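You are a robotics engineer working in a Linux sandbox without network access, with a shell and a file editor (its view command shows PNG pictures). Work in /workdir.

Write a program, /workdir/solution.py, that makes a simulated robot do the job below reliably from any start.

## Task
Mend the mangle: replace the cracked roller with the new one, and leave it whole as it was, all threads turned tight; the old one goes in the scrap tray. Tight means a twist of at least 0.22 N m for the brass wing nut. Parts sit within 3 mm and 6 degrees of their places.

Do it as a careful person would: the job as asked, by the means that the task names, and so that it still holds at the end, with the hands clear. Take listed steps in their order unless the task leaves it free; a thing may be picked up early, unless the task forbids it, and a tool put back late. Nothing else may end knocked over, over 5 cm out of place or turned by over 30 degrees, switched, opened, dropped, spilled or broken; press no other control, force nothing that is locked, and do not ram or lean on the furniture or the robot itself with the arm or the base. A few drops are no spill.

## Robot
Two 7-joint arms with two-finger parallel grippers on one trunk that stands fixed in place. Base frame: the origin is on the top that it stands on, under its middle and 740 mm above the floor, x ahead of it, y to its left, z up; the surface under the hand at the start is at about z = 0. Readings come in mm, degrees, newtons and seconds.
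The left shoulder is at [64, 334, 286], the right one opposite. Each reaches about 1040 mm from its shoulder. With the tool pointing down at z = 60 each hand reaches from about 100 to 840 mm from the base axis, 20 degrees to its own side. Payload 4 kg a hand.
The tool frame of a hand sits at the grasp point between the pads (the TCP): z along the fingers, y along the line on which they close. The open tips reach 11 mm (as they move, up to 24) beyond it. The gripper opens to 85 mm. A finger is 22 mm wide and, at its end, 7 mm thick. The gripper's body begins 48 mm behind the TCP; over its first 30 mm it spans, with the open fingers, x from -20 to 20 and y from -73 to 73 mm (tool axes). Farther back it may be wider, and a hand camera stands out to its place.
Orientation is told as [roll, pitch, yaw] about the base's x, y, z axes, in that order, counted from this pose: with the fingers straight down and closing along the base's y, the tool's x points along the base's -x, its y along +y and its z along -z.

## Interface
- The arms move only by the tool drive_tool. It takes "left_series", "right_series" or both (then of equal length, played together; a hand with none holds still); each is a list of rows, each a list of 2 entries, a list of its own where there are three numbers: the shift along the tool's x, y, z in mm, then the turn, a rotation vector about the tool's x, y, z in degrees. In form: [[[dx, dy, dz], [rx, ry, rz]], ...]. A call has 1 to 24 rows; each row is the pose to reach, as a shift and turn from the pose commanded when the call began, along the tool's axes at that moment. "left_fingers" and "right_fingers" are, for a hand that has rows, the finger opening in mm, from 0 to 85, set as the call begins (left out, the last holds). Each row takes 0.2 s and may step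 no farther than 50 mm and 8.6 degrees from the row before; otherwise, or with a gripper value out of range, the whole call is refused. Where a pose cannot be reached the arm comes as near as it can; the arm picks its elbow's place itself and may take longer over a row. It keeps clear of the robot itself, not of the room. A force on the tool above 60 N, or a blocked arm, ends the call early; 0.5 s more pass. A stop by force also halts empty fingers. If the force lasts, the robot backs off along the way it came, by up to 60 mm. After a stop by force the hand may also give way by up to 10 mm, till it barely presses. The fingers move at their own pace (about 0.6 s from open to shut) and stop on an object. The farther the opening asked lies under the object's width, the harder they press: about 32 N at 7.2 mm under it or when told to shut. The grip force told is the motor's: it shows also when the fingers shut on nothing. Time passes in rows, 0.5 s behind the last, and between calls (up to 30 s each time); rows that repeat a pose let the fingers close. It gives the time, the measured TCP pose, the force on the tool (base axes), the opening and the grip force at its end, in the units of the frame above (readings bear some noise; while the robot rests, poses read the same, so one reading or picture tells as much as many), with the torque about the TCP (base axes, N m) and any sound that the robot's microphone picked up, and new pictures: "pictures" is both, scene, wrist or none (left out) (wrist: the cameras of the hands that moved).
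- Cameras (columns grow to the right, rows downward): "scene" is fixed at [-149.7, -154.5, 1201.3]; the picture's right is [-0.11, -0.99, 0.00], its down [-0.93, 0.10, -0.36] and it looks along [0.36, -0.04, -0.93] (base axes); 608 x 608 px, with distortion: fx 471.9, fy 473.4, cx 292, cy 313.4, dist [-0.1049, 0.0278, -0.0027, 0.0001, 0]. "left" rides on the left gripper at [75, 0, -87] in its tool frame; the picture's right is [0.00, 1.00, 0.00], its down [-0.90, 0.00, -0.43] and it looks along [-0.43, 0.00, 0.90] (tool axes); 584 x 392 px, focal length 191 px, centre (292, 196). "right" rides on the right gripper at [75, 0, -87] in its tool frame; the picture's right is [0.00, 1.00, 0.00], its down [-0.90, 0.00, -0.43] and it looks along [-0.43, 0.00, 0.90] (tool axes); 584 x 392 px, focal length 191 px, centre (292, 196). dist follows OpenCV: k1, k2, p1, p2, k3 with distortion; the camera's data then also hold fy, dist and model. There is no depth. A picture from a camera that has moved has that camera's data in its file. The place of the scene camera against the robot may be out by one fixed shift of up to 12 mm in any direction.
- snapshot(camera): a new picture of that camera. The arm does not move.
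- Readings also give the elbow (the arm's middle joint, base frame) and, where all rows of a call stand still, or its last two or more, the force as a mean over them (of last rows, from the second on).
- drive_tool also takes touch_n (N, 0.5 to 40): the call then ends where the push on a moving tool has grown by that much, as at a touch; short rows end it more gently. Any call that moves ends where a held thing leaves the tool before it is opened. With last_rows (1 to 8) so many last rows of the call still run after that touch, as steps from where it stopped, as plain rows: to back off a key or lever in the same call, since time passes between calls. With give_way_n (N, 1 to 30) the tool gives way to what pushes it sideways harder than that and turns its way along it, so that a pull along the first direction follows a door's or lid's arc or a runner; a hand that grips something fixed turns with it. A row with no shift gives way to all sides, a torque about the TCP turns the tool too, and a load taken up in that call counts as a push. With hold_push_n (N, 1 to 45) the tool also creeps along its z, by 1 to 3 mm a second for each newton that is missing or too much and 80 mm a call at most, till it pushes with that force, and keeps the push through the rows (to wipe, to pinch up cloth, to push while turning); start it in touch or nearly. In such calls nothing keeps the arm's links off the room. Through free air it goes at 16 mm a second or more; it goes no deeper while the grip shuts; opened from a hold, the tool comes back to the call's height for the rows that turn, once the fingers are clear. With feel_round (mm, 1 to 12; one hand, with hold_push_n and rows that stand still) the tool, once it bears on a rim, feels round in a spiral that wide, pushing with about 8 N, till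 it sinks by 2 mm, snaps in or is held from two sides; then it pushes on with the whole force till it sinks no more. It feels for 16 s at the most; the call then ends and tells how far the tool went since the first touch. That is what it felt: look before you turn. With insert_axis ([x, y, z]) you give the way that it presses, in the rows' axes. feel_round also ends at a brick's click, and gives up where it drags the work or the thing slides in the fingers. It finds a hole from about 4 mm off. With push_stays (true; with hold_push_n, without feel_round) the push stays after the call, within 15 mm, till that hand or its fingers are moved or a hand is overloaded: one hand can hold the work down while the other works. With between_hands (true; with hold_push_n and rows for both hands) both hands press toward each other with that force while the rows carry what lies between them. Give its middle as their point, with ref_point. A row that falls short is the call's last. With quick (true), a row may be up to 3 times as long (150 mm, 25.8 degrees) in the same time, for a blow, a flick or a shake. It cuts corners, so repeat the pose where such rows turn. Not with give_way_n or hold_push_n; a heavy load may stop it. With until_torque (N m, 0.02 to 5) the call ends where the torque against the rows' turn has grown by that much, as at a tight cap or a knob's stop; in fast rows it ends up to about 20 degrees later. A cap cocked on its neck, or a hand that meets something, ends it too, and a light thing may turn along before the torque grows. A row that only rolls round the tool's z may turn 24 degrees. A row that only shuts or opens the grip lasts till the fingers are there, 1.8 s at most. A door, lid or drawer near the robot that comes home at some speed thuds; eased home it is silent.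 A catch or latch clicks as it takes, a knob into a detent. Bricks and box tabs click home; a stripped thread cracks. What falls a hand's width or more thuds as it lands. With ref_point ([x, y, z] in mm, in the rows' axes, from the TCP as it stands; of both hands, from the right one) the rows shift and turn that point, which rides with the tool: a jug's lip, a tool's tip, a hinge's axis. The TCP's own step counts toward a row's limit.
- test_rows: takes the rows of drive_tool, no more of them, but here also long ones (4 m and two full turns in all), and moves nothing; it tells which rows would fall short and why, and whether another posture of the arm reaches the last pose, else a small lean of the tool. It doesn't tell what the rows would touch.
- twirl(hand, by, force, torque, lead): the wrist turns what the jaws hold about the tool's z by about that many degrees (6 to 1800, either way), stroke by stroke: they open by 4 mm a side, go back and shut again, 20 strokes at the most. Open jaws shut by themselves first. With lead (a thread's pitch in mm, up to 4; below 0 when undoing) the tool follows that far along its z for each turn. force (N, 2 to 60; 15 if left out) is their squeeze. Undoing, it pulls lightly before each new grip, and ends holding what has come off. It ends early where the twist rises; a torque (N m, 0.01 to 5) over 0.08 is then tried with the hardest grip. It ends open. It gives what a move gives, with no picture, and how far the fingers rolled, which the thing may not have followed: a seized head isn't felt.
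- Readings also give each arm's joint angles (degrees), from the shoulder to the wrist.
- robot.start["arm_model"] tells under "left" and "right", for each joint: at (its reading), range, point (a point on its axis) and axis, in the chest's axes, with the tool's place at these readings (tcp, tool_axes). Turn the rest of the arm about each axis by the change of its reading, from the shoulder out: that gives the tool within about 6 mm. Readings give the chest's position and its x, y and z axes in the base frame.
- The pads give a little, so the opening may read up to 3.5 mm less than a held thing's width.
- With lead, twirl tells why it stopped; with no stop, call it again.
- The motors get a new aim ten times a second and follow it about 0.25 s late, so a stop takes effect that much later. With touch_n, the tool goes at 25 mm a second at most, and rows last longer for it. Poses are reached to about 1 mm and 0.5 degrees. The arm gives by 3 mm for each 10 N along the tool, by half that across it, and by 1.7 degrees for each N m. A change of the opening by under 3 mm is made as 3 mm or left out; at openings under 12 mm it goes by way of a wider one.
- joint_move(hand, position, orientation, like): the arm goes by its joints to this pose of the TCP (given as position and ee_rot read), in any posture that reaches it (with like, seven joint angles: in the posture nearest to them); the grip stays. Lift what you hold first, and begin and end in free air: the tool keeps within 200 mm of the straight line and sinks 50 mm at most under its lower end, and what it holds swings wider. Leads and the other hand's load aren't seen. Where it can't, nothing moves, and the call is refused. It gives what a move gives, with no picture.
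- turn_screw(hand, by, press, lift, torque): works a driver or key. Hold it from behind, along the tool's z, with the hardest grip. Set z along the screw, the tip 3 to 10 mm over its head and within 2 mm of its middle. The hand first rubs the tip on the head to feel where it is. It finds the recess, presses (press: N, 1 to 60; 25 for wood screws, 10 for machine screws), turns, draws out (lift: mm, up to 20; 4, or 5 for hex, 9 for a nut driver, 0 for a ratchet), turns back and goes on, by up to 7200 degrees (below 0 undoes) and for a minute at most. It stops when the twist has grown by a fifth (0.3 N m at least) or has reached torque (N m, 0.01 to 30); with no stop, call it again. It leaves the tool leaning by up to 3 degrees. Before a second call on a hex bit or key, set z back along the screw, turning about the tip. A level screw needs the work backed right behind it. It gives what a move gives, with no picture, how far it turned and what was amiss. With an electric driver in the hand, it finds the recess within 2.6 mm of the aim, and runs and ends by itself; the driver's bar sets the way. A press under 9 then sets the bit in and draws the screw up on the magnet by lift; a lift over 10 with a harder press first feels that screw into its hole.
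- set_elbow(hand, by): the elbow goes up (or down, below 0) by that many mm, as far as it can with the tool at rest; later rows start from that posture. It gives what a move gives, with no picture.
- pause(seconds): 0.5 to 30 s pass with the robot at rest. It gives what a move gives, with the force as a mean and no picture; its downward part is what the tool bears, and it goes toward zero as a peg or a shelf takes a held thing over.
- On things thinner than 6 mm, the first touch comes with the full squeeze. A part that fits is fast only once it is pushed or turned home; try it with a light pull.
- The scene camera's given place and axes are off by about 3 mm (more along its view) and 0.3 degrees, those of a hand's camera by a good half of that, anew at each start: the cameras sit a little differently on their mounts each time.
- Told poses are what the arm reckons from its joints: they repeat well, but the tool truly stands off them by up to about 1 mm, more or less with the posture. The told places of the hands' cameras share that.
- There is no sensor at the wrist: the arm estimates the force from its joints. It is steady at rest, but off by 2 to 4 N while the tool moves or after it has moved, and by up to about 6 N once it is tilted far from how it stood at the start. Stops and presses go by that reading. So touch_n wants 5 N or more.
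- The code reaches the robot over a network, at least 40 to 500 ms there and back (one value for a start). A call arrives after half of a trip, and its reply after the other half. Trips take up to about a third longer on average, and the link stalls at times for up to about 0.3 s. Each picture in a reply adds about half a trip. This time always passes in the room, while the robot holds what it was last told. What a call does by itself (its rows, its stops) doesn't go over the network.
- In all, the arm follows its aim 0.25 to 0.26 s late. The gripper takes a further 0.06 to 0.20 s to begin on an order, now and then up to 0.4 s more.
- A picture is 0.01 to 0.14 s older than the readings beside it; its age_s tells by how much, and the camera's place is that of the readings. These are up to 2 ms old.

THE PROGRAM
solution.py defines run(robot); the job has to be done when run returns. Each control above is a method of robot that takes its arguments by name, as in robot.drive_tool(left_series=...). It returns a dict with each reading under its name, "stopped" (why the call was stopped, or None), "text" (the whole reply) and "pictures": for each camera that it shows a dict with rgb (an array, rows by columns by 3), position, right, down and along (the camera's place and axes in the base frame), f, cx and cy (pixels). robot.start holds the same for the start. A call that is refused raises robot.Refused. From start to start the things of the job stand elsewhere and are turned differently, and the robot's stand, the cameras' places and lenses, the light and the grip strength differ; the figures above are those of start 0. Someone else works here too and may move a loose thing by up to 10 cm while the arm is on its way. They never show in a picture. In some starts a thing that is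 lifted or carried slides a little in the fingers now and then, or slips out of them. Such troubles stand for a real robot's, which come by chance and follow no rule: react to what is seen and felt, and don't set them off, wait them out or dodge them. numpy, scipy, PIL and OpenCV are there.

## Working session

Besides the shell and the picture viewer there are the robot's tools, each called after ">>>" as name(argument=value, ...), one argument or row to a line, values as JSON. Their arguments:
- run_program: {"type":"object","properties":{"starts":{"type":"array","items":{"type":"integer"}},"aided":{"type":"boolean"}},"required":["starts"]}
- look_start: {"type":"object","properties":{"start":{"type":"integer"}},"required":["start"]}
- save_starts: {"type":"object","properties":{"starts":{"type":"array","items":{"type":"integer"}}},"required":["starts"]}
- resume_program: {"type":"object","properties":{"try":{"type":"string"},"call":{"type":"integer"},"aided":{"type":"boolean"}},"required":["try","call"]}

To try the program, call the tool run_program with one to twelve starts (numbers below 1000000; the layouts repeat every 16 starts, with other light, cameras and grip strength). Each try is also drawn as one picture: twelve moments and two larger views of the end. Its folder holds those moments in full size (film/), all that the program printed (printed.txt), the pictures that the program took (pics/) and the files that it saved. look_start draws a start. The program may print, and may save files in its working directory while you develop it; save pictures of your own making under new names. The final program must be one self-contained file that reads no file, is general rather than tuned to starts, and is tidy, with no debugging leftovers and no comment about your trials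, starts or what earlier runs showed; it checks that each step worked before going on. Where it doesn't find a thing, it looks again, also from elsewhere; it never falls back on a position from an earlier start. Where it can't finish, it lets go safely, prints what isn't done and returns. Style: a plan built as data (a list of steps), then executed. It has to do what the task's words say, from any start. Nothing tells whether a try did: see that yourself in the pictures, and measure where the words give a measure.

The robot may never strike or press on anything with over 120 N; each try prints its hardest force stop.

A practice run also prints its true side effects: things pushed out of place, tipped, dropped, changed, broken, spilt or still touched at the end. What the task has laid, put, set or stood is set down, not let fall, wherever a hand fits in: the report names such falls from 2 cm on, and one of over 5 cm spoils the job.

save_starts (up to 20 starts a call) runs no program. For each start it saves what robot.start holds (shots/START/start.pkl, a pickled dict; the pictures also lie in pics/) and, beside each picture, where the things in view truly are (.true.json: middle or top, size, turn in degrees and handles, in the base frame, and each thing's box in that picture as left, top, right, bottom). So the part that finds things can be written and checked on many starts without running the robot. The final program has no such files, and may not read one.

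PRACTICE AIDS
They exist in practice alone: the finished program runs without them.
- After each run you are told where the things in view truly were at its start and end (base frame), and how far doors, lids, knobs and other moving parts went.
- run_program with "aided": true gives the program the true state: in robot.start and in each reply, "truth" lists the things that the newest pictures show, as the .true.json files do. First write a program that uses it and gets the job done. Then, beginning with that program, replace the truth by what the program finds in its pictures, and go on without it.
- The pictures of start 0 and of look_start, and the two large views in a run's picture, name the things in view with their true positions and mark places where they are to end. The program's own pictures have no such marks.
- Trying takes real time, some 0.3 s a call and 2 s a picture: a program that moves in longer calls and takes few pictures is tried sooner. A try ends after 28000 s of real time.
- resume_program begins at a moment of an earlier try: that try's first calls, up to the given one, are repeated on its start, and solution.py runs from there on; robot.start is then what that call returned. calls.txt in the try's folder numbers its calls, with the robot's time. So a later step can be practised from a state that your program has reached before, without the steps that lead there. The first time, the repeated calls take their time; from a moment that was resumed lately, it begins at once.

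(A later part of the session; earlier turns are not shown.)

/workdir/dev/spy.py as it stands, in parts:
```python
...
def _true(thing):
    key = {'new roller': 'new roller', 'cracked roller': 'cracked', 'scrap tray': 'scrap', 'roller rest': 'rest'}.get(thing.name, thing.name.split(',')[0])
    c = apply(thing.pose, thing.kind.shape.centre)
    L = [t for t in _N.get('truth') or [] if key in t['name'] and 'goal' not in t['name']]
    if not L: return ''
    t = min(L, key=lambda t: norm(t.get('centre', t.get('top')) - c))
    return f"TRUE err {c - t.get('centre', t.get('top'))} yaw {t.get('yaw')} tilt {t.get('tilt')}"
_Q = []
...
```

```bash
cd /workdir; grep -v "^  #" runs/012_start4/log.txt | sed 's/  */ /g; s/ end//; s/TRUE err/E/' | grep -v "^PUT" | cut -c1-150
```

```text
STEP 0 survey the bench #0 t0.0 cpu0
STEP 1 measure the mangle #23 t44.2 cpu11
MANGLE [ 244.7 -250.2 0. ] yaw 89.9 tilt 0.0 eye [-0.5 -0.3 2.7]
MANGLE [ 244.4 -250.9 0. ] yaw 90.0 tilt 0.0 eye [ 3. -1. -4.8]
STEP 2 find the new roller #38 t79.0 cpu12
ID new roller True q0.61 max0.61 n1 [227.3 62.7 27.5] yaw 18.9 tilt 0.0 E [ 0.3 -1.3 -0.5] yaw 19.0 tilt 2
STEP 3 take off the wing nut, plain #43 t88.1 cpu12
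ID wing nut, plain True q0.43 max0.49 n22 [ 245.7 -109.6 195.2] yaw 90.0 tilt 0.0 E [ 0.7 -0.6 1.7] yaw -90.0 tilt 0
TAKE wing nut, plain right w15 [ 245.7 -109.6 221.6] polar [288.3 49.9 221.6 62.6 0. -0. ] #49
HOLD q0.51 slid0.54 d[-0.7 1.5 -0. ] r[-0. -0. 0.5] E [-1.1 -0.7 -0.2] yaw 150.0 tilt 0
LOWER wing nut, plain high -0.1 off [-0.5 0.2]
ID wing nut, plain True q0.48 max0.52 n17 [ 440.7 -279.6 2.2] yaw -30.7 tilt 0.0 E [-0.3 -1.6 1.7] yaw 150.0 tilt 0
STEP 4 take off the wing nut, crank #153 t277.0 cpu21
ID wing nut, crank True q0.47 max0.47 n22 [ 244.1 -392.1 194. ] yaw -90.1 tilt 0.0 E [-0.9 -1.1 0.5] yaw -90.0 tilt 0
TAKE wing nut, crank right w15 [ 244.1 -392.1 220.4] polar [194.2 -18.6 220.4 -48.9 0. -0. ] #158
HOLD q0.15 slid0.52 d[-1.8 0.2 -1.5] r[-0. -0.2 0.4] E [-0.1 0.1 1.6] yaw -119.0 tilt 0
LOWER wing nut, crank high 1.5 off [-0.6 0.2]
ID wing nut, crank True q0.54 max0.59 n22 [ 408.9 -400.4 1.7] yaw -118.7 tilt 0.0 E [-1.1 -0.4 1.2] yaw -118.0 tilt 0
STEP 5 take off the pressure bar #306 t536.0 cpu30
ID pressure bar True q0.63 max0.63 n1 [ 244.5 -250.7 186. ] yaw 90.0 tilt 0.0 E [-0.5 -0.7 0. ] yaw -90.0 tilt 0
TAKE pressure bar right w34 [ 244.6 -205.7 204.4] polar [222.6 34. 204.4 56. 0. -0. ] #311
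HOLD q0.7 slid0.71 d[0.8 1.1 0. ] r[0. 0. 0.2] E [ 1. -0.9 -0.1] yaw 180.0 tilt 0
LOWER pressure bar high -0.1 off [-0.3 0. ]
ID pressure bar True q0.74 max0.74 n1 [ 228. -788.8 8.8] yaw 0.2 tilt 5.7 E [-1. 0.2 0.8] yaw -180.0 tilt 0
STEP 6 take off the spring, plain #329 t587.6 cpu32
ID spring, plain True q0.61 max0.61 n1 [ 244.3 -110.4 163. ] yaw 90.0 tilt 0.0 E [-0.7 -1.4 0. ] yaw -90.0 tilt 0
TAKE spring, plain right w21 [ 244.3 -110.4 181.8] polar [286.8 50. 181.8 -80. 0. -0. ] #336
HOLD q0.41 slid0.49 d[-0.7 0.4 0. ] r[-0. 0. -0.] E [-0.4 -0.2 1. ] yaw -159.0 tilt 0
LOWER spring, plain high 0.3 off [0.8 0.5]
ID spring, plain True q0.46 max0.47 n12 [ 440.7 -489.1 15. ] yaw 90.0 tilt 0.0 E [-0.3 -0.1 -0. ] yaw -159.0 tilt 0
STEP 7 take off the spring, crank #355 t634.6 cpu36
ID spring, crank True q0.49 max0.49 n12 [ 244.4 -391.4 163. ] yaw -90.0 tilt 0.0 E [-0.6 -0.4 0. ] yaw -90.0 tilt 0
TAKE spring, crank right w21 [ 244.4 -391.4 181.8] polar [194.4 -18.4 181.8 -71.6 0. -0. ] #359
HOLD q0.43 slid0.48 d[-0.8 0.1 -0. ] r[ 0. -0. 0.] E [-0.6 1. -0.4] yaw -120.0 tilt 0
LOWER spring, crank high -0.1 off [0.5 0.1]
ID spring, crank True q0.56 max0.56 n12 [ 409.9 -580.7 15. ] yaw -120.0 tilt 0.0 E [-0.1 0.3 0. ] yaw -120.0 tilt 0
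STEP 8 take off the block, plain #378 t678.0 cpu41
ID block, plain True q0.6 max0.6 n1 [ 245. -109. 126.] yaw 89.9 tilt 0.0 E [-0. -0.7 0. ] yaw 90.0 tilt 0
TAKE block, plain left w32 [ 245. -122.1 160.2] polar [538.4 -69.9 160.2 -20.2 3.4 9.4] #383
HOLD q0.21 slid0.28 d[-0.2 -0.3 -0. ] r[0. 0. 0.1] E [0.1 0.5 0.8] yaw -180.0 tilt 0
LOWER block, plain high 0.8 off [-0.6 -0.3]
ID block, plain True q0.43 max0.43 n12 [248.5 259.3 0. ] yaw 179.9 tilt 0.0 E [-0.8 1.3 -0. ] yaw -180.0 tilt 0
STEP 9 take off the block, crank #401 t730.2 cpu48
ID block, crank True q0.61 max0.61 n1 [ 244.2 -391.8 126. ] yaw -90.1 tilt 0.0 E [-0.8 -0.1 0. ] yaw -90.0 tilt 0
TAKE block, crank right w32 [ 244.2 -382.8 160.6] polar [191.6 -16. 160.6 -74.1 0. -0. ] #406
HOLD q0.69 slid0.71 d[-0.8 0.6 0. ] r[ 0. 0. -0.4] E [-0.9 -0. -0.5] yaw -90.0 tilt 0
LOWER block, crank high 0.0 off [0.3 0.1]
ID block, crank True q0.56 max0.58 n7 [ 473.1 -379.5 0.5] yaw -90.3 tilt 9.2 E [0.5 0.3 1.1] yaw -90.0 tilt 0
STEP 10 find the scrap tray #424 t777.0 cpu51
ID scrap tray True q0.57 max0.58 n3 [ 169.7 -610. 0. ] yaw -0.1 tilt 0.0 E [-0.3 0. 0. ] yaw -90.0 tilt 0
STEP 11 lay the cracked roller in the scrap tray #428 t783.8 cpu51
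ID cracked roller True q0.68 max0.68 n1 [ 244.8 -251.2 125.5] yaw 89.9 tilt 0.0 E [-0.2 -1.2 -0.5] yaw -90.0 tilt 0
TAKE cracked roller right w45 [ 244.8 -243.2 137. ] polar [204.2 25.2 137. 64.8 0. -0. ] #432
HOLD q0.46 slid0.69 d[ 1.1 1.3 -2. ] r[-0. 0. -0.2] E [-0.9 -0.8 1.6] yaw -180.0 tilt 1
ID scrap tray True q0.53 max0.56 n3 [ 169.7 -610.6 0. ] yaw -0.1 tilt 0.0 E [-0.3 -0.6 0. ] yaw -90.0 tilt 0
LOWER cracked roller high 1.8 off [ 1. -0.6]
ID cracked roller True q0.63 max0.63 n1 [ 171. -608.7 26.5] yaw -0.0 tilt 0.0 E [-0. -0.7 0.5] yaw -180.0 tilt 6
STEP 12 fit the new roller #450 t829.9 cpu54
ID new roller True q0.54 max0.54 n4 [226.6 62.5 27.5] yaw 18.9 tilt 0.0 E [-0.4 -1.5 -0.5] yaw 19.0 tilt 2
TAKE new roller right w45 [234.1 65.1 39. ] polar [431.9 66.2 39. -47.3 0. -0. ] #457
HOLD q0.33 slid0.49 d[-1. 0.1 -1.3] r[0. 0.8 0.3] E [ 0. -1.4 0.1] yaw 90.0 tilt 2
MANGLE [ 244.7 -251. 0. ] yaw 90.0 tilt 0.0 eye [0. 0. 0.]
LOWER new roller high 1.1 off [ 0.3 -0.4]
ID new roller True q0.6 max0.6 n4 [ 244.3 -250.8 125.5] yaw 90.3 tilt 0.0 E [-0.7 -0.8 -0.5] yaw 90.0 tilt 9
STEP 13 refit the block, crank #476 t888.3 cpu58
ID block, crank True q0.65 max0.65 n1 [ 471.3 -382.6 1. ] yaw -90.0 tilt 2.6 E [ 0.3 -1.4 0.5] yaw -90.0 tilt 0
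TAKE block, crank right w32 [ 471.2 -373.1 35.2] polar [412.7 -6. 35.2 -84. 0. -0.1] #480
HOLD q0.54 slid0.66 d[-2.2 0.2 1.5] r[ 0. -3.5 -0.3] E [-0.9 0.3 0.5] yaw -90.0 tilt 2
MANGLE [ 244.5 -250.4 0. ] yaw 90.0 tilt 0.0 eye [0. 0. 0.]
LOWER block, crank high 0.5 off [0.4 0.9]
ID block, crank True q0.59 max0.59 n7 [ 244.9 -390.8 126. ] yaw -90.3 tilt 0.0 E [-1.1 -0.1 0. ] yaw -90.0 tilt 0
STEP 14 refit the block, plain #500 t932.1 cpu62
ID block, plain True q0.47 max0.47 n12 [248.5 259.5 0. ] yaw -179.9 tilt 0.0 E [-0.8 1.5 -0. ] yaw -180.0 tilt 0
TAKE block, plain left w32 [261.6 259.5 34.2] polar [264.8 -15.4 34.2 15.5 -2.7 9.6] #505
HOLD q0.44 slid0.59 d[0.5 1.1 2. ] r[0. 0.3 0.2] E [-0.6 0.2 -1.4] yaw 90.0 tilt 0
MANGLE [ 244.6 -250.6 0. ] yaw 90.0 tilt 0.0 eye [0. 0. 0.]
LOWER block, plain high -1.9 off [0.3 0.3]
ID block, plain True q0.52 max0.52 n12 [ 244.2 -110.4 126. ] yaw 90.0 tilt 0.0 E [-0.7 -1.1 0. ] yaw 91.0 tilt 0
STEP 15 refit the spring, crank #525 t986.5 cpu73
ID spring, crank True q0.56 max0.56 n12 [ 409.9 -581.2 15. ] yaw -120.0 tilt 0.0 E [-0.1 -0.2 0. ] yaw -120.0 tilt 0
TAKE spring, crank right w21 [ 409.9 -581.2 33.8] polar [430.6 -35.7 33.8 -84.3 0. -0. ] #530
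HOLD q0.2 slid0.42 d[-1.7 -0.2 -0.6] r[ 0. -0.1 -0. ] E [-0.1 -0.1 0.4] yaw -90.0 tilt 0
MANGLE [ 244.7 -250.1 0. ] yaw 90.0 tilt 0.0 eye [0. 0. 0.]
LOWER spring, crank high 0.4 off [-0. -0.4]
ID spring, crank True q0.53 max0.53 n12 [ 243.9 -391.5 163. ] yaw -90.0 tilt 0.0 E [-1.1 -0.5 0. ] yaw -90.0 tilt 0
STEP 16 refit the spring, plain #549 t1038.7 cpu78
ID spring, plain True q0.46 max0.48 n12 [ 440.6 -489.2 15. ] yaw 90.0 tilt 0.0 E [-0.4 -0.2 -0. ] yaw -159.0 tilt 0
TAKE spring, plain right w21 [ 440.6 -489.2 33.8] polar [412.5 -22.7 33.8 -67.3 0. -0. ] #555
HOLD q0.33 slid0.37 d[-0.3 0.5 -0. ] r[-0. 0. 0.] E [-0.4 -0.6 0.1] yaw -99.0 tilt 1
MANGLE [ 244.6 -251.1 0. ] yaw 90.0 tilt 0.0 eye [0. 0. 0.]
LOWER spring, plain high 0.3 off [0.7 0.6]
ID spring, plain True q0.55 max0.58 n12 [ 244.4 -110.1 163. ] yaw 150.0 tilt 0.0 E [-0.6 -1.1 0. ] yaw -99.0 tilt 0
STEP 17 refit the pressure bar #574 t1085.4 cpu83
ID pressure bar True q0.71 max0.71 n1 [ 228. -788.8 8.8] yaw 0.1 tilt 5.7 E [-1. 0.2 0.8] yaw -180.0 tilt 0
TAKE pressure bar right w34 [ 273. -790.5 27.1] polar [535. -66.5 27.1 66.6 2.2 5.2] #581
HOLD q0.44 slid0.66 d[1.3 0.9 2. ] r[-0. -0.7 0. ] E [0.7 0.3 0.1] yaw -90.0 tilt 5
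MANGLE [ 244.6 -251. 0. ] yaw 90.0 tilt 0.0 eye [0. 0. 0.]
LOWER pressure bar high -0.0 off [0.4 0.4]
ID pressure bar True q0.68 max0.68 n1 [ 244.1 -251.7 186. ] yaw 90.0 tilt 0.0 E [ 0.1 -0.7 0. ] yaw -90.0 tilt 0
STEP 18 refit the wing nut, crank #600 t1143.9 cpu86
ID wing nut, crank True q0.61 max0.62 n6 [ 409.8 -400.9 1.7] yaw -118.5 tilt 0.0 E [-0.2 -0.9 1.2] yaw -118.0 tilt 0
TAKE wing nut, crank right w15 [ 409.8 -400.9 28.1] polar [356.9 -11.5 28.1 -84.5 0. -0. ] #604
HOLD q0.45 slid0.47 d[-0.9 1.1 0. ] r[-0. 0. 0.1] E [0.7 0.4 2.4] yaw 45.0 tilt 0
MANGLE [ 244.9 -251. 0. ] yaw 90.0 tilt 0.0 eye [0. 0. 0.]
LOWER wing nut, crank high 2.0 off [0.9 0.8]
ID wing nut, crank True q0.24 max0.55 n22 [ 244.7 -392.2 195.4] yaw -155.6 tilt 0.0 E [-0.3 -1.2 1.9] yaw 24.0 tilt 0
STEP 19 refit the wing nut, plain #688 t1321.9 cpu93
ID wing nut, plain True q0.53 max0.53 n17 [ 440.8 -279.4 2.2] yaw -30.7 tilt 0.0 E [-0.2 -1.4 1.7] yaw 150.0 tilt 0
TAKE wing nut, plain right w15 [ 440.8 -279.4 28.6] polar [384.2 7.6 28.6 -15.8 0. -0. ] #694
HOLD q0.47 slid0.5 d[0.3 0.2 0. ] r[-0. -0. 0.4] E [ 0.2 -0. 2.2] yaw -60.0 tilt 0
MANGLE [ 244.8 -250.4 0. ] yaw 90.0 tilt 0.0 eye [0. 0. 0.]
LOWER wing nut, plain high 2.1 off [-0. 0.8]
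ID wing nut, plain True q0.43 max0.49 n22 [ 245.2 -110.4 194.9] yaw 73.1 tilt 0.0 E [ 0.2 -1.4 1.4] yaw -107.0 tilt 0
STEP 20 take the hands clear #784 t1506.4 cpu102
```

View /workdir/runs/012_start4/film.png

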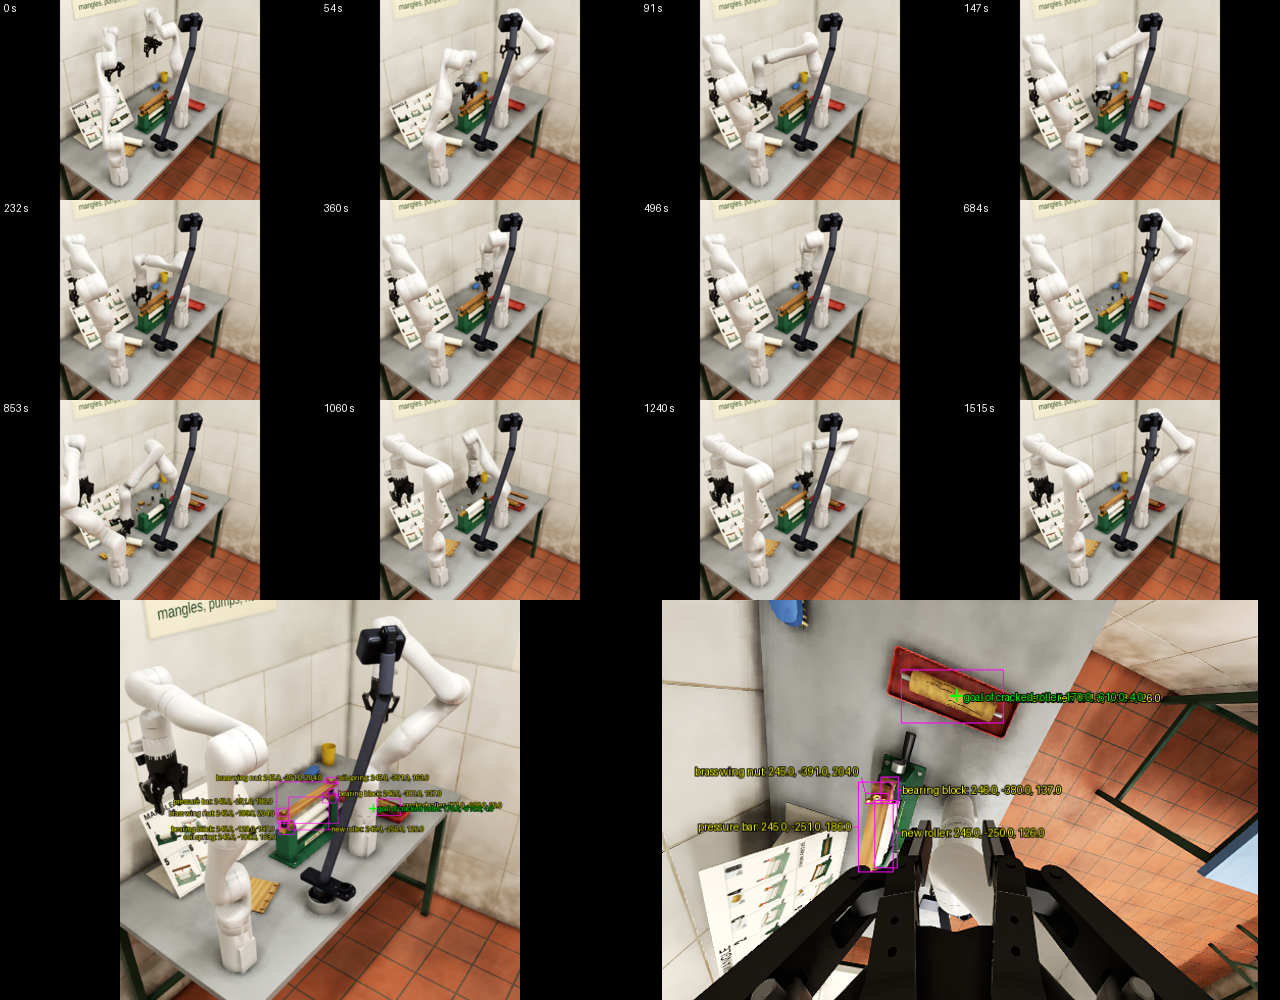

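```bash
cd /workdir; ls; wc -l src/*.py dev/*.py
```

```text
dev
pics
runs
shots
solution.py
src
start0
   214 src/a_geometry.py
    74 src/b_models.py
   229 src/c_vision.py
   136 src/d_things.py
   187 src/e_arm.py
   179 src/f_scene.py
   217 src/g_grips.py
   334 src/h_job.py
   112 dev/base.py
     4 dev/build.py
    23 dev/e1.py
    26 dev/e2.py
    15 dev/e3.py
    19 dev/e4.py
    15 dev/e5.py
    16 dev/e6.py
    20 dev/e7.py
    31 dev/hook.py
    32 dev/lib.py
    22 dev/mont.py
    35 dev/q.py
    56 dev/spy.py
    60 dev/t_ba.py
    17 dev/t_edge.py
    10 dev/t_fit.py
    28 dev/t_fit2.py
    30 dev/t_hand.py
    16 dev/t_leaf.py
    15 dev/t_mask.py
    13 dev/t_nut.py
    37 dev/t_plan.py
    25 dev/t_q.py
    12 dev/t_scene.py
    18 dev/t_search.py
    13 dev/truths.py
    21 dev/x1.py
  2311 total
```

```bash
cd /workdir; cat src/a_geometry.py src/b_models.py
```

```text
"""Mend the mangle: take it apart, exchange the cracked roller and build it up again.

Every part is a small solid model. Its pose is found by fitting the model's edges to the hand
cameras' pictures, and each grip is chosen by testing the hand's model against everything known.
Lengths are in mm, angles in degrees, and poses are 4 x 4 matrices in the base frame.
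"""
import contextlib
import functools
import itertools
from collections import namedtuple
from dataclasses import dataclass, field, replace

import cv2
import numpy as np
from scipy import ndimage
from scipy.spatial import ConvexHull
from scipy.spatial.transform import Rotation

cv2.setNumThreads(1)

# ---------------------------------------------------------------- poses

X, Y, Z = np.eye(3)
HERE = np.eye(4)


def shift(*offset):
    pose = np.eye(4)
    pose[:3, 3] = np.ravel(offset)
    return pose


def turn(axis, degrees=1.0):
    pose = np.eye(4)
    pose[:3, :3] = cv2.Rodrigues(np.radians(degrees) * np.asarray(axis, float))[0]
    return pose


def turned_in_place(pose, rotation):
    return shift(pose[:3, 3]) @ rotation @ shift(-pose[:3, 3]) @ pose


def from_axes(y_axis, z_axis, origin):
    pose = shift(origin)
    pose[:3, :3] = np.column_stack([np.cross(y_axis, z_axis), y_axis, z_axis])
    return pose


def inverse(pose):
    return np.linalg.inv(pose)


def apply(pose, points):
    return np.asarray(points) @ pose[:3, :3].T + pose[:3, 3]


def norm(vectors):
    return np.linalg.norm(vectors, axis=-1)


def unit(vectors):
    return vectors / np.maximum(norm(vectors), 1e-9)[..., None]


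def angle(a, b):
    return np.degrees(np.arccos(np.clip(unit(a) @ unit(b), -1, 1)))


def swing(a, b):
    """The rotation vector of the shortest turn from one direction to another."""
    axis = np.cross(a, b)
    if norm(axis) < 1e-6:
        axis = np.cross(a, X if abs(a[0]) < 0.9 else Y)
    return unit(axis) * angle(a, b)


def heading(vector):
    return np.degrees(np.arctan2(vector[1], vector[0]))


def wrap(degrees):
    return (degrees + 180) % 360 - 180


def rotation_vector(pose):
    return Rotation.from_matrix(pose[:3, :3]).as_rotvec(degrees=True)


def apart(a, b):
    """The distance and the angle between two poses."""
    return norm(a[:3, 3] - b[:3, 3]), norm(rotation_vector(inverse(a) @ b))


def ramp(values, zero, one):
    return np.clip((values - zero) / (one - zero), 0, 1)


def grid(*ranges):
    return np.stack(np.meshgrid(*ranges, indexing="ij"), -1)


# ---------------------------------------------------------------- solid models

def box(xs, ys, zs):
    return np.array(list(itertools.product(xs, ys, zs)), float)


def circle(centre, axis, radius, sides):
    spokes = np.linspace(0, 2 * np.pi, sides, endpoint=False)
    flat = radius * np.column_stack([np.cos(spokes), np.sin(spokes), 0 * spokes])
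    return apply(shift(centre) @ turn(swing(Z, np.asarray(axis, float))), flat)


def rod(start, end, radius, sides=24):
    axis = np.subtract(end, start)
    return np.vstack([circle(start, axis, radius, sides), circle(end, axis, radius, sides)])


def rim(centre, normal, radius):
    """The mouth of a hole, as a line drawn on a face."""
    points = circle(centre, normal, radius * 1.01, 20)
    return np.vstack([points, points[:1]]), normal


class Shape:
    """A union of convex solids, each given by its corners, with lines drawn on its faces."""

    def __init__(self, solids, lines=(), spacing=8.0):
        self.hulls = [ConvexHull(corners) for corners in solids]
        self.lines, self.spacing = lines, spacing
        self.corners = np.vstack(solids)
        self.core = np.vstack([share * solid + (1 - share) * solid.mean(0) for solid in solids for share in (0.55, 0.75)])
        self.planes = [np.unique(hull.equations.round(5) + 0.0, axis=0) for hull in self.hulls]
        self.lows = np.array([corners.min(0) for corners in solids])
        self.highs = np.array([corners.max(0) for corners in solids])
        self.centre = (self.corners.min(0) + self.corners.max(0)) / 2
        self.radius = norm(self.corners - self.centre).max()

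    def edges(self):
        """Points on the edges: place, direction, and the normals of the two faces that meet there."""
        pieces = [(a, b, normal, normal) for line, normal in self.lines for a, b in zip(line, line[1:])]
        for hull in self.hulls:
            for face, neighbours in enumerate(hull.neighbors):
                for opposite, other in enumerate(neighbours):
                    normals = hull.equations[[face, other], :3]
                    if other > face and normals[0] @ normals[1] < 0.9999:
                        pieces.append((*hull.points[np.delete(hull.simplices[face], opposite)], *normals))
        samples = []
        for a, b, first, second in pieces:
            along = np.subtract(b, a, dtype=float)
            count = max(1, round(norm(along) / self.spacing))
            samples += [(a + along * (i + 0.5) / count, unit(along), first, second) for i in range(count)]
        samples = np.array(samples)
        outside = samples[:, 0] + 0.3 * unit(samples[:, 2] + samples[:, 3])
        return samples[self.distance(outside) > 0].transpose(1, 0, 2)

    def skin(self):
        """Points spread over the whole surface, the corners among them."""
        spread = []
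        for hull in self.hulls:
            for a, b, c in hull.points[hull.simplices]:
                steps = np.linspace(0, 1, int(max(norm(b - a), norm(c - a)) / self.spacing) + 2)
                weights = grid(steps, steps).reshape(-1, 2)
                spread.append(a + weights[weights.sum(1) < 1.001] @ [b - a, c - a])
        spread = np.vstack(spread)
        _, thinned = np.unique(np.floor(spread / self.spacing), axis=0, return_index=True)
        return np.vstack([self.corners, spread[thinned]])

    def distance(self, points, far=30.0):
        """How far points lie outside the shape (negative inside), counted up to `far`."""
        least = np.full(len(points), far)
        for planes, low, high in zip(self.planes, self.lows, self.highs):
            near = np.flatnonzero(((points > low - far) & (points < high + far)).all(1))
            if len(near):
                least[near] = np.minimum(least[near], (points[near] @ planes[:, :3].T + planes[:, 3]).max(1))
        return least

    def first_hit(self, eye, rays):
        """How far each unit ray from the eye runs before it meets the shape."""
        first = np.full(len(rays), np.inf)
        middles = (self.lows + self.highs) / 2 - eye
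        beyond = norm(middles) ** 2 - norm(self.highs - self.lows) ** 2 / 4
        aimed = (rays @ middles.T > np.sqrt(np.maximum(beyond, 0))) | (beyond < 0)
        for solid in np.flatnonzero(aimed.any(0)):
            which, planes = np.flatnonzero(aimed[:, solid]), self.planes[solid]
            slope = rays[which] @ planes[:, :3].T + 1e-12
            run = -(planes[:, :3] @ eye + planes[:, 3]) / slope
            enter, leave = np.where(slope < 0, run, 0).max(1), np.where(slope > 0, run, np.inf).min(1)
            first[which] = np.minimum(first[which], np.where(enter < leave, enter, np.inf))
        return first


Body = namedtuple("Body", "shape pose colour", defaults=[None])


def distance(bodies, points, far=30.0):
    least = np.full(len(points), far)
    middle = points.mean(0)
    spread = norm(points - middle).max() + far
    for shape, pose, _ in bodies:
        if norm(apply(pose, shape.centre) - middle) < spread + shape.radius:
            least = np.minimum(least, shape.distance(apply(inverse(pose), points), far))
    return least


def first_hit(bodies, eye, rays):
    first = np.full(len(rays), np.inf)
    for shape, pose, _ in bodies:
        first = np.minimum(first, shape.first_hit((eye - pose[:3, 3]) @ pose[:3, :3], rays @ pose[:3, :3]))
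    return first


# ---------------------------------------------------------------- the robot's body

FINGERS_DOWN = np.diag([-1.0, 1.0, -1.0, 1.0])
CAMERA_IN_TOOL = np.array([75.0, 0.0, -87.0])
UPPER_ARM, FOREARM, WRIST_TO_TCP = 421.0, 314.0, 309.0
PAD_LENGTH = 37.5

ARM_BASE = Shape([rod((0, 0, 0), (0, 0, 235), 48, 12), rod((0, 0, 235), (0, 0, 335), 66, 12)])
ARM_ROOM = Shape([rod((0, 0, 0), (0, 0, 520), 50, 12)])
ARM_LINKS = [Shape([rod((0, 0, -45), (0, 0, length + 45), 58, 8)]) for length in (UPPER_ARM, FOREARM)]
MAST = Shape([rod((0, 0, 0), (0, 0, 75), 48, 12), box((-130, 65), (-34, 34), (70, 130)),
              rod((-25, 0, 128), (-171, 0, 727), 32, 8), rod((-171, 0, 727), (-171, 0, 900), 34, 8),
              box((-200, -75), (-70, 70), (800, 950))])


def fingertip(opening):
    """How far the fingertips reach beyond the TCP."""
    return np.interp(opening, [0, 16, 32, 45, 60, 72, 85], [24.1, 24.1, 23.1, 21.5, 18.6, 15.3, 10.7])


@functools.cache
def hand(opening):
    """The gripper with its camera and the wrist, in the tool frame."""
    tip, gap = fingertip(opening), opening / 2
    knee, knee_z = np.interp(opening, [0, 56], [63, 69]), np.interp(opening, [0, 85], [-64, -88])
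    solids = [np.vstack([box((-19, 19), (-30, 30), [-48]), box((-36, 36), (-36, 36), (-80, -135))]),
              rod((0, 0, -135), (0, 0, -265), 46, 12), rod((0, 0, -265), (0, 0, -WRIST_TO_TCP - 45), 60, 12),
              box((40, 82), (-46, 46), (-175, -140)), box((62, 100), (-16, 16), (-125, -95))]
    for side in ([1, 1, 1], [1, -1, 1]):
        joint = box((-14, 14), (gap + 2, gap + 32), [tip - 50])
        solids += [side * box((-11, 11), (gap, gap + 7), (tip - PAD_LENGTH, tip)),
                   side * box((-8, 8), (gap + 7, gap + 13), (tip - 40, tip - 8)),
                   side * np.vstack([joint, box((-13, 13), (gap + 2, gap + 15), [tip - 37])]),
                   side * np.vstack([joint, box((-19, 19), (8, knee), (knee_z - 7, knee_z))])]
    return Shape(solids, spacing=9.0)


# ---------------------------------------------------------------- the mangle

STUD_X, STUD_TOP = 141.0, 206.0
ROLLER_Z, BLOCK_Z, SPRING_Z, BAR_Z, NUT_Z = 125.5, 126.0, 163.0, 186.0, 194.0
THREAD_START, PITCH = 201.6, 1.25

FRAME = Shape([box((-165, 165), (-60, 60), (0, 6)), box((105, 155), (-30, 30), (6, 126)),
               box((-155, -105), (-30, 30), (6, 126))], spacing=5.0)
CROSS_BEAM = Shape([box((-105, 105), (-19, 19), (6, 40))])
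LOWER_ROLLER = Shape([rod((-100, 0, 80), (100, 0, 80), 22.5, 36)], spacing=5.0)
CRANK = Shape([rod((-155, 0, 80), (-180, 0, 80), 22, 12), box((-182, -165), (-12, 12), (12, 80)),
               rod((-180, 0, 25), (-246, 0, 25), 13, 12)])
STUD = Shape([np.vstack([rod((0, 0, BLOCK_Z), (0, 0, STUD_TOP - 2), 4), circle((0, 0, STUD_TOP), Z, 3, 24)])],
             spacing=3.0)

WING = [(7, 1.5), (12, 3), (19, 9.5), (20.5, 15), (19.5, 19), (16, 21), (12.5, 19), (6.5, 10.5)]
NUT = Shape([rod((0, 0, 0), (0, 0, 10.5), 8)]
            + [np.array([(side * x, y, z) for x, z in WING for y in (-1.9, 1.9)]) for side in (1, -1)],
            [rim((0, 0, 10.5), Z, 4.2), rim((0, 0, 0), -Z, 4.2)], spacing=2.0)
SPRING = Shape([rod((0, 0, -15), (0, 0, 15), 10.5)],
               [rim((0, 0, 15), Z, 5.5), rim((0, 0, -15), -Z, 5.5)], spacing=2.5)
BLOCK = Shape([box((-35, 13.6), (-16, 16), (0, 22))],
              [rim((0, 0, 22), Z, 5.5), rim((0, 0, 0), -Z, 5.5),
               ([(-35, -8, 0), (-35, -8, 7), (-35, 8, 7), (-35, 8, 0)], -X),
               ([(-35, -8, 0), (-14, -8, 0), (-14, 8, 0), (-35, 8, 0)], -Z)], spacing=3.0)
BAR = Shape([box((-160, 160), (-17, 17), (-8, 8))],
            [rim((x, 0, 8 * up), up * Z, 5.5) for x in (STUD_X, -STUD_X) for up in (1, -1)], spacing=4.0)
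ROLLER = Shape([rod((-100.5, 0, 0), (100.5, 0, 0), 22.5, 36), rod((-124, 0, 0), (124, 0, 0), 6)], spacing=4.0)
TRAY = Shape([box((-150, 150), (-50, 50), (0, 4))]
             + [box((-150, 150), (side * 47, side * 50), (0, 28)) for side in (1, -1)]
             + [box((side * 147, side * 150), (-50, 50), (0, 28)) for side in (1, -1)])
ROLLER_REST = Shape([box((-75, 75), (-70, 70), (0, 5))])
PAGE = shift(0, 0, 6) @ turn(X, 60) @ shift(0, 148.5, 0)
LEAFLET = Shape([apply(PAGE, box((-210, 210), (-148.5, 148.5), (-2, 0)))], spacing=12.0)
LEAFLET_STAND = Shape([np.vstack([apply(PAGE, box((-218, 218), (-156, 156), [8])), box((-218, 218), [200], (0, 10))])])
```

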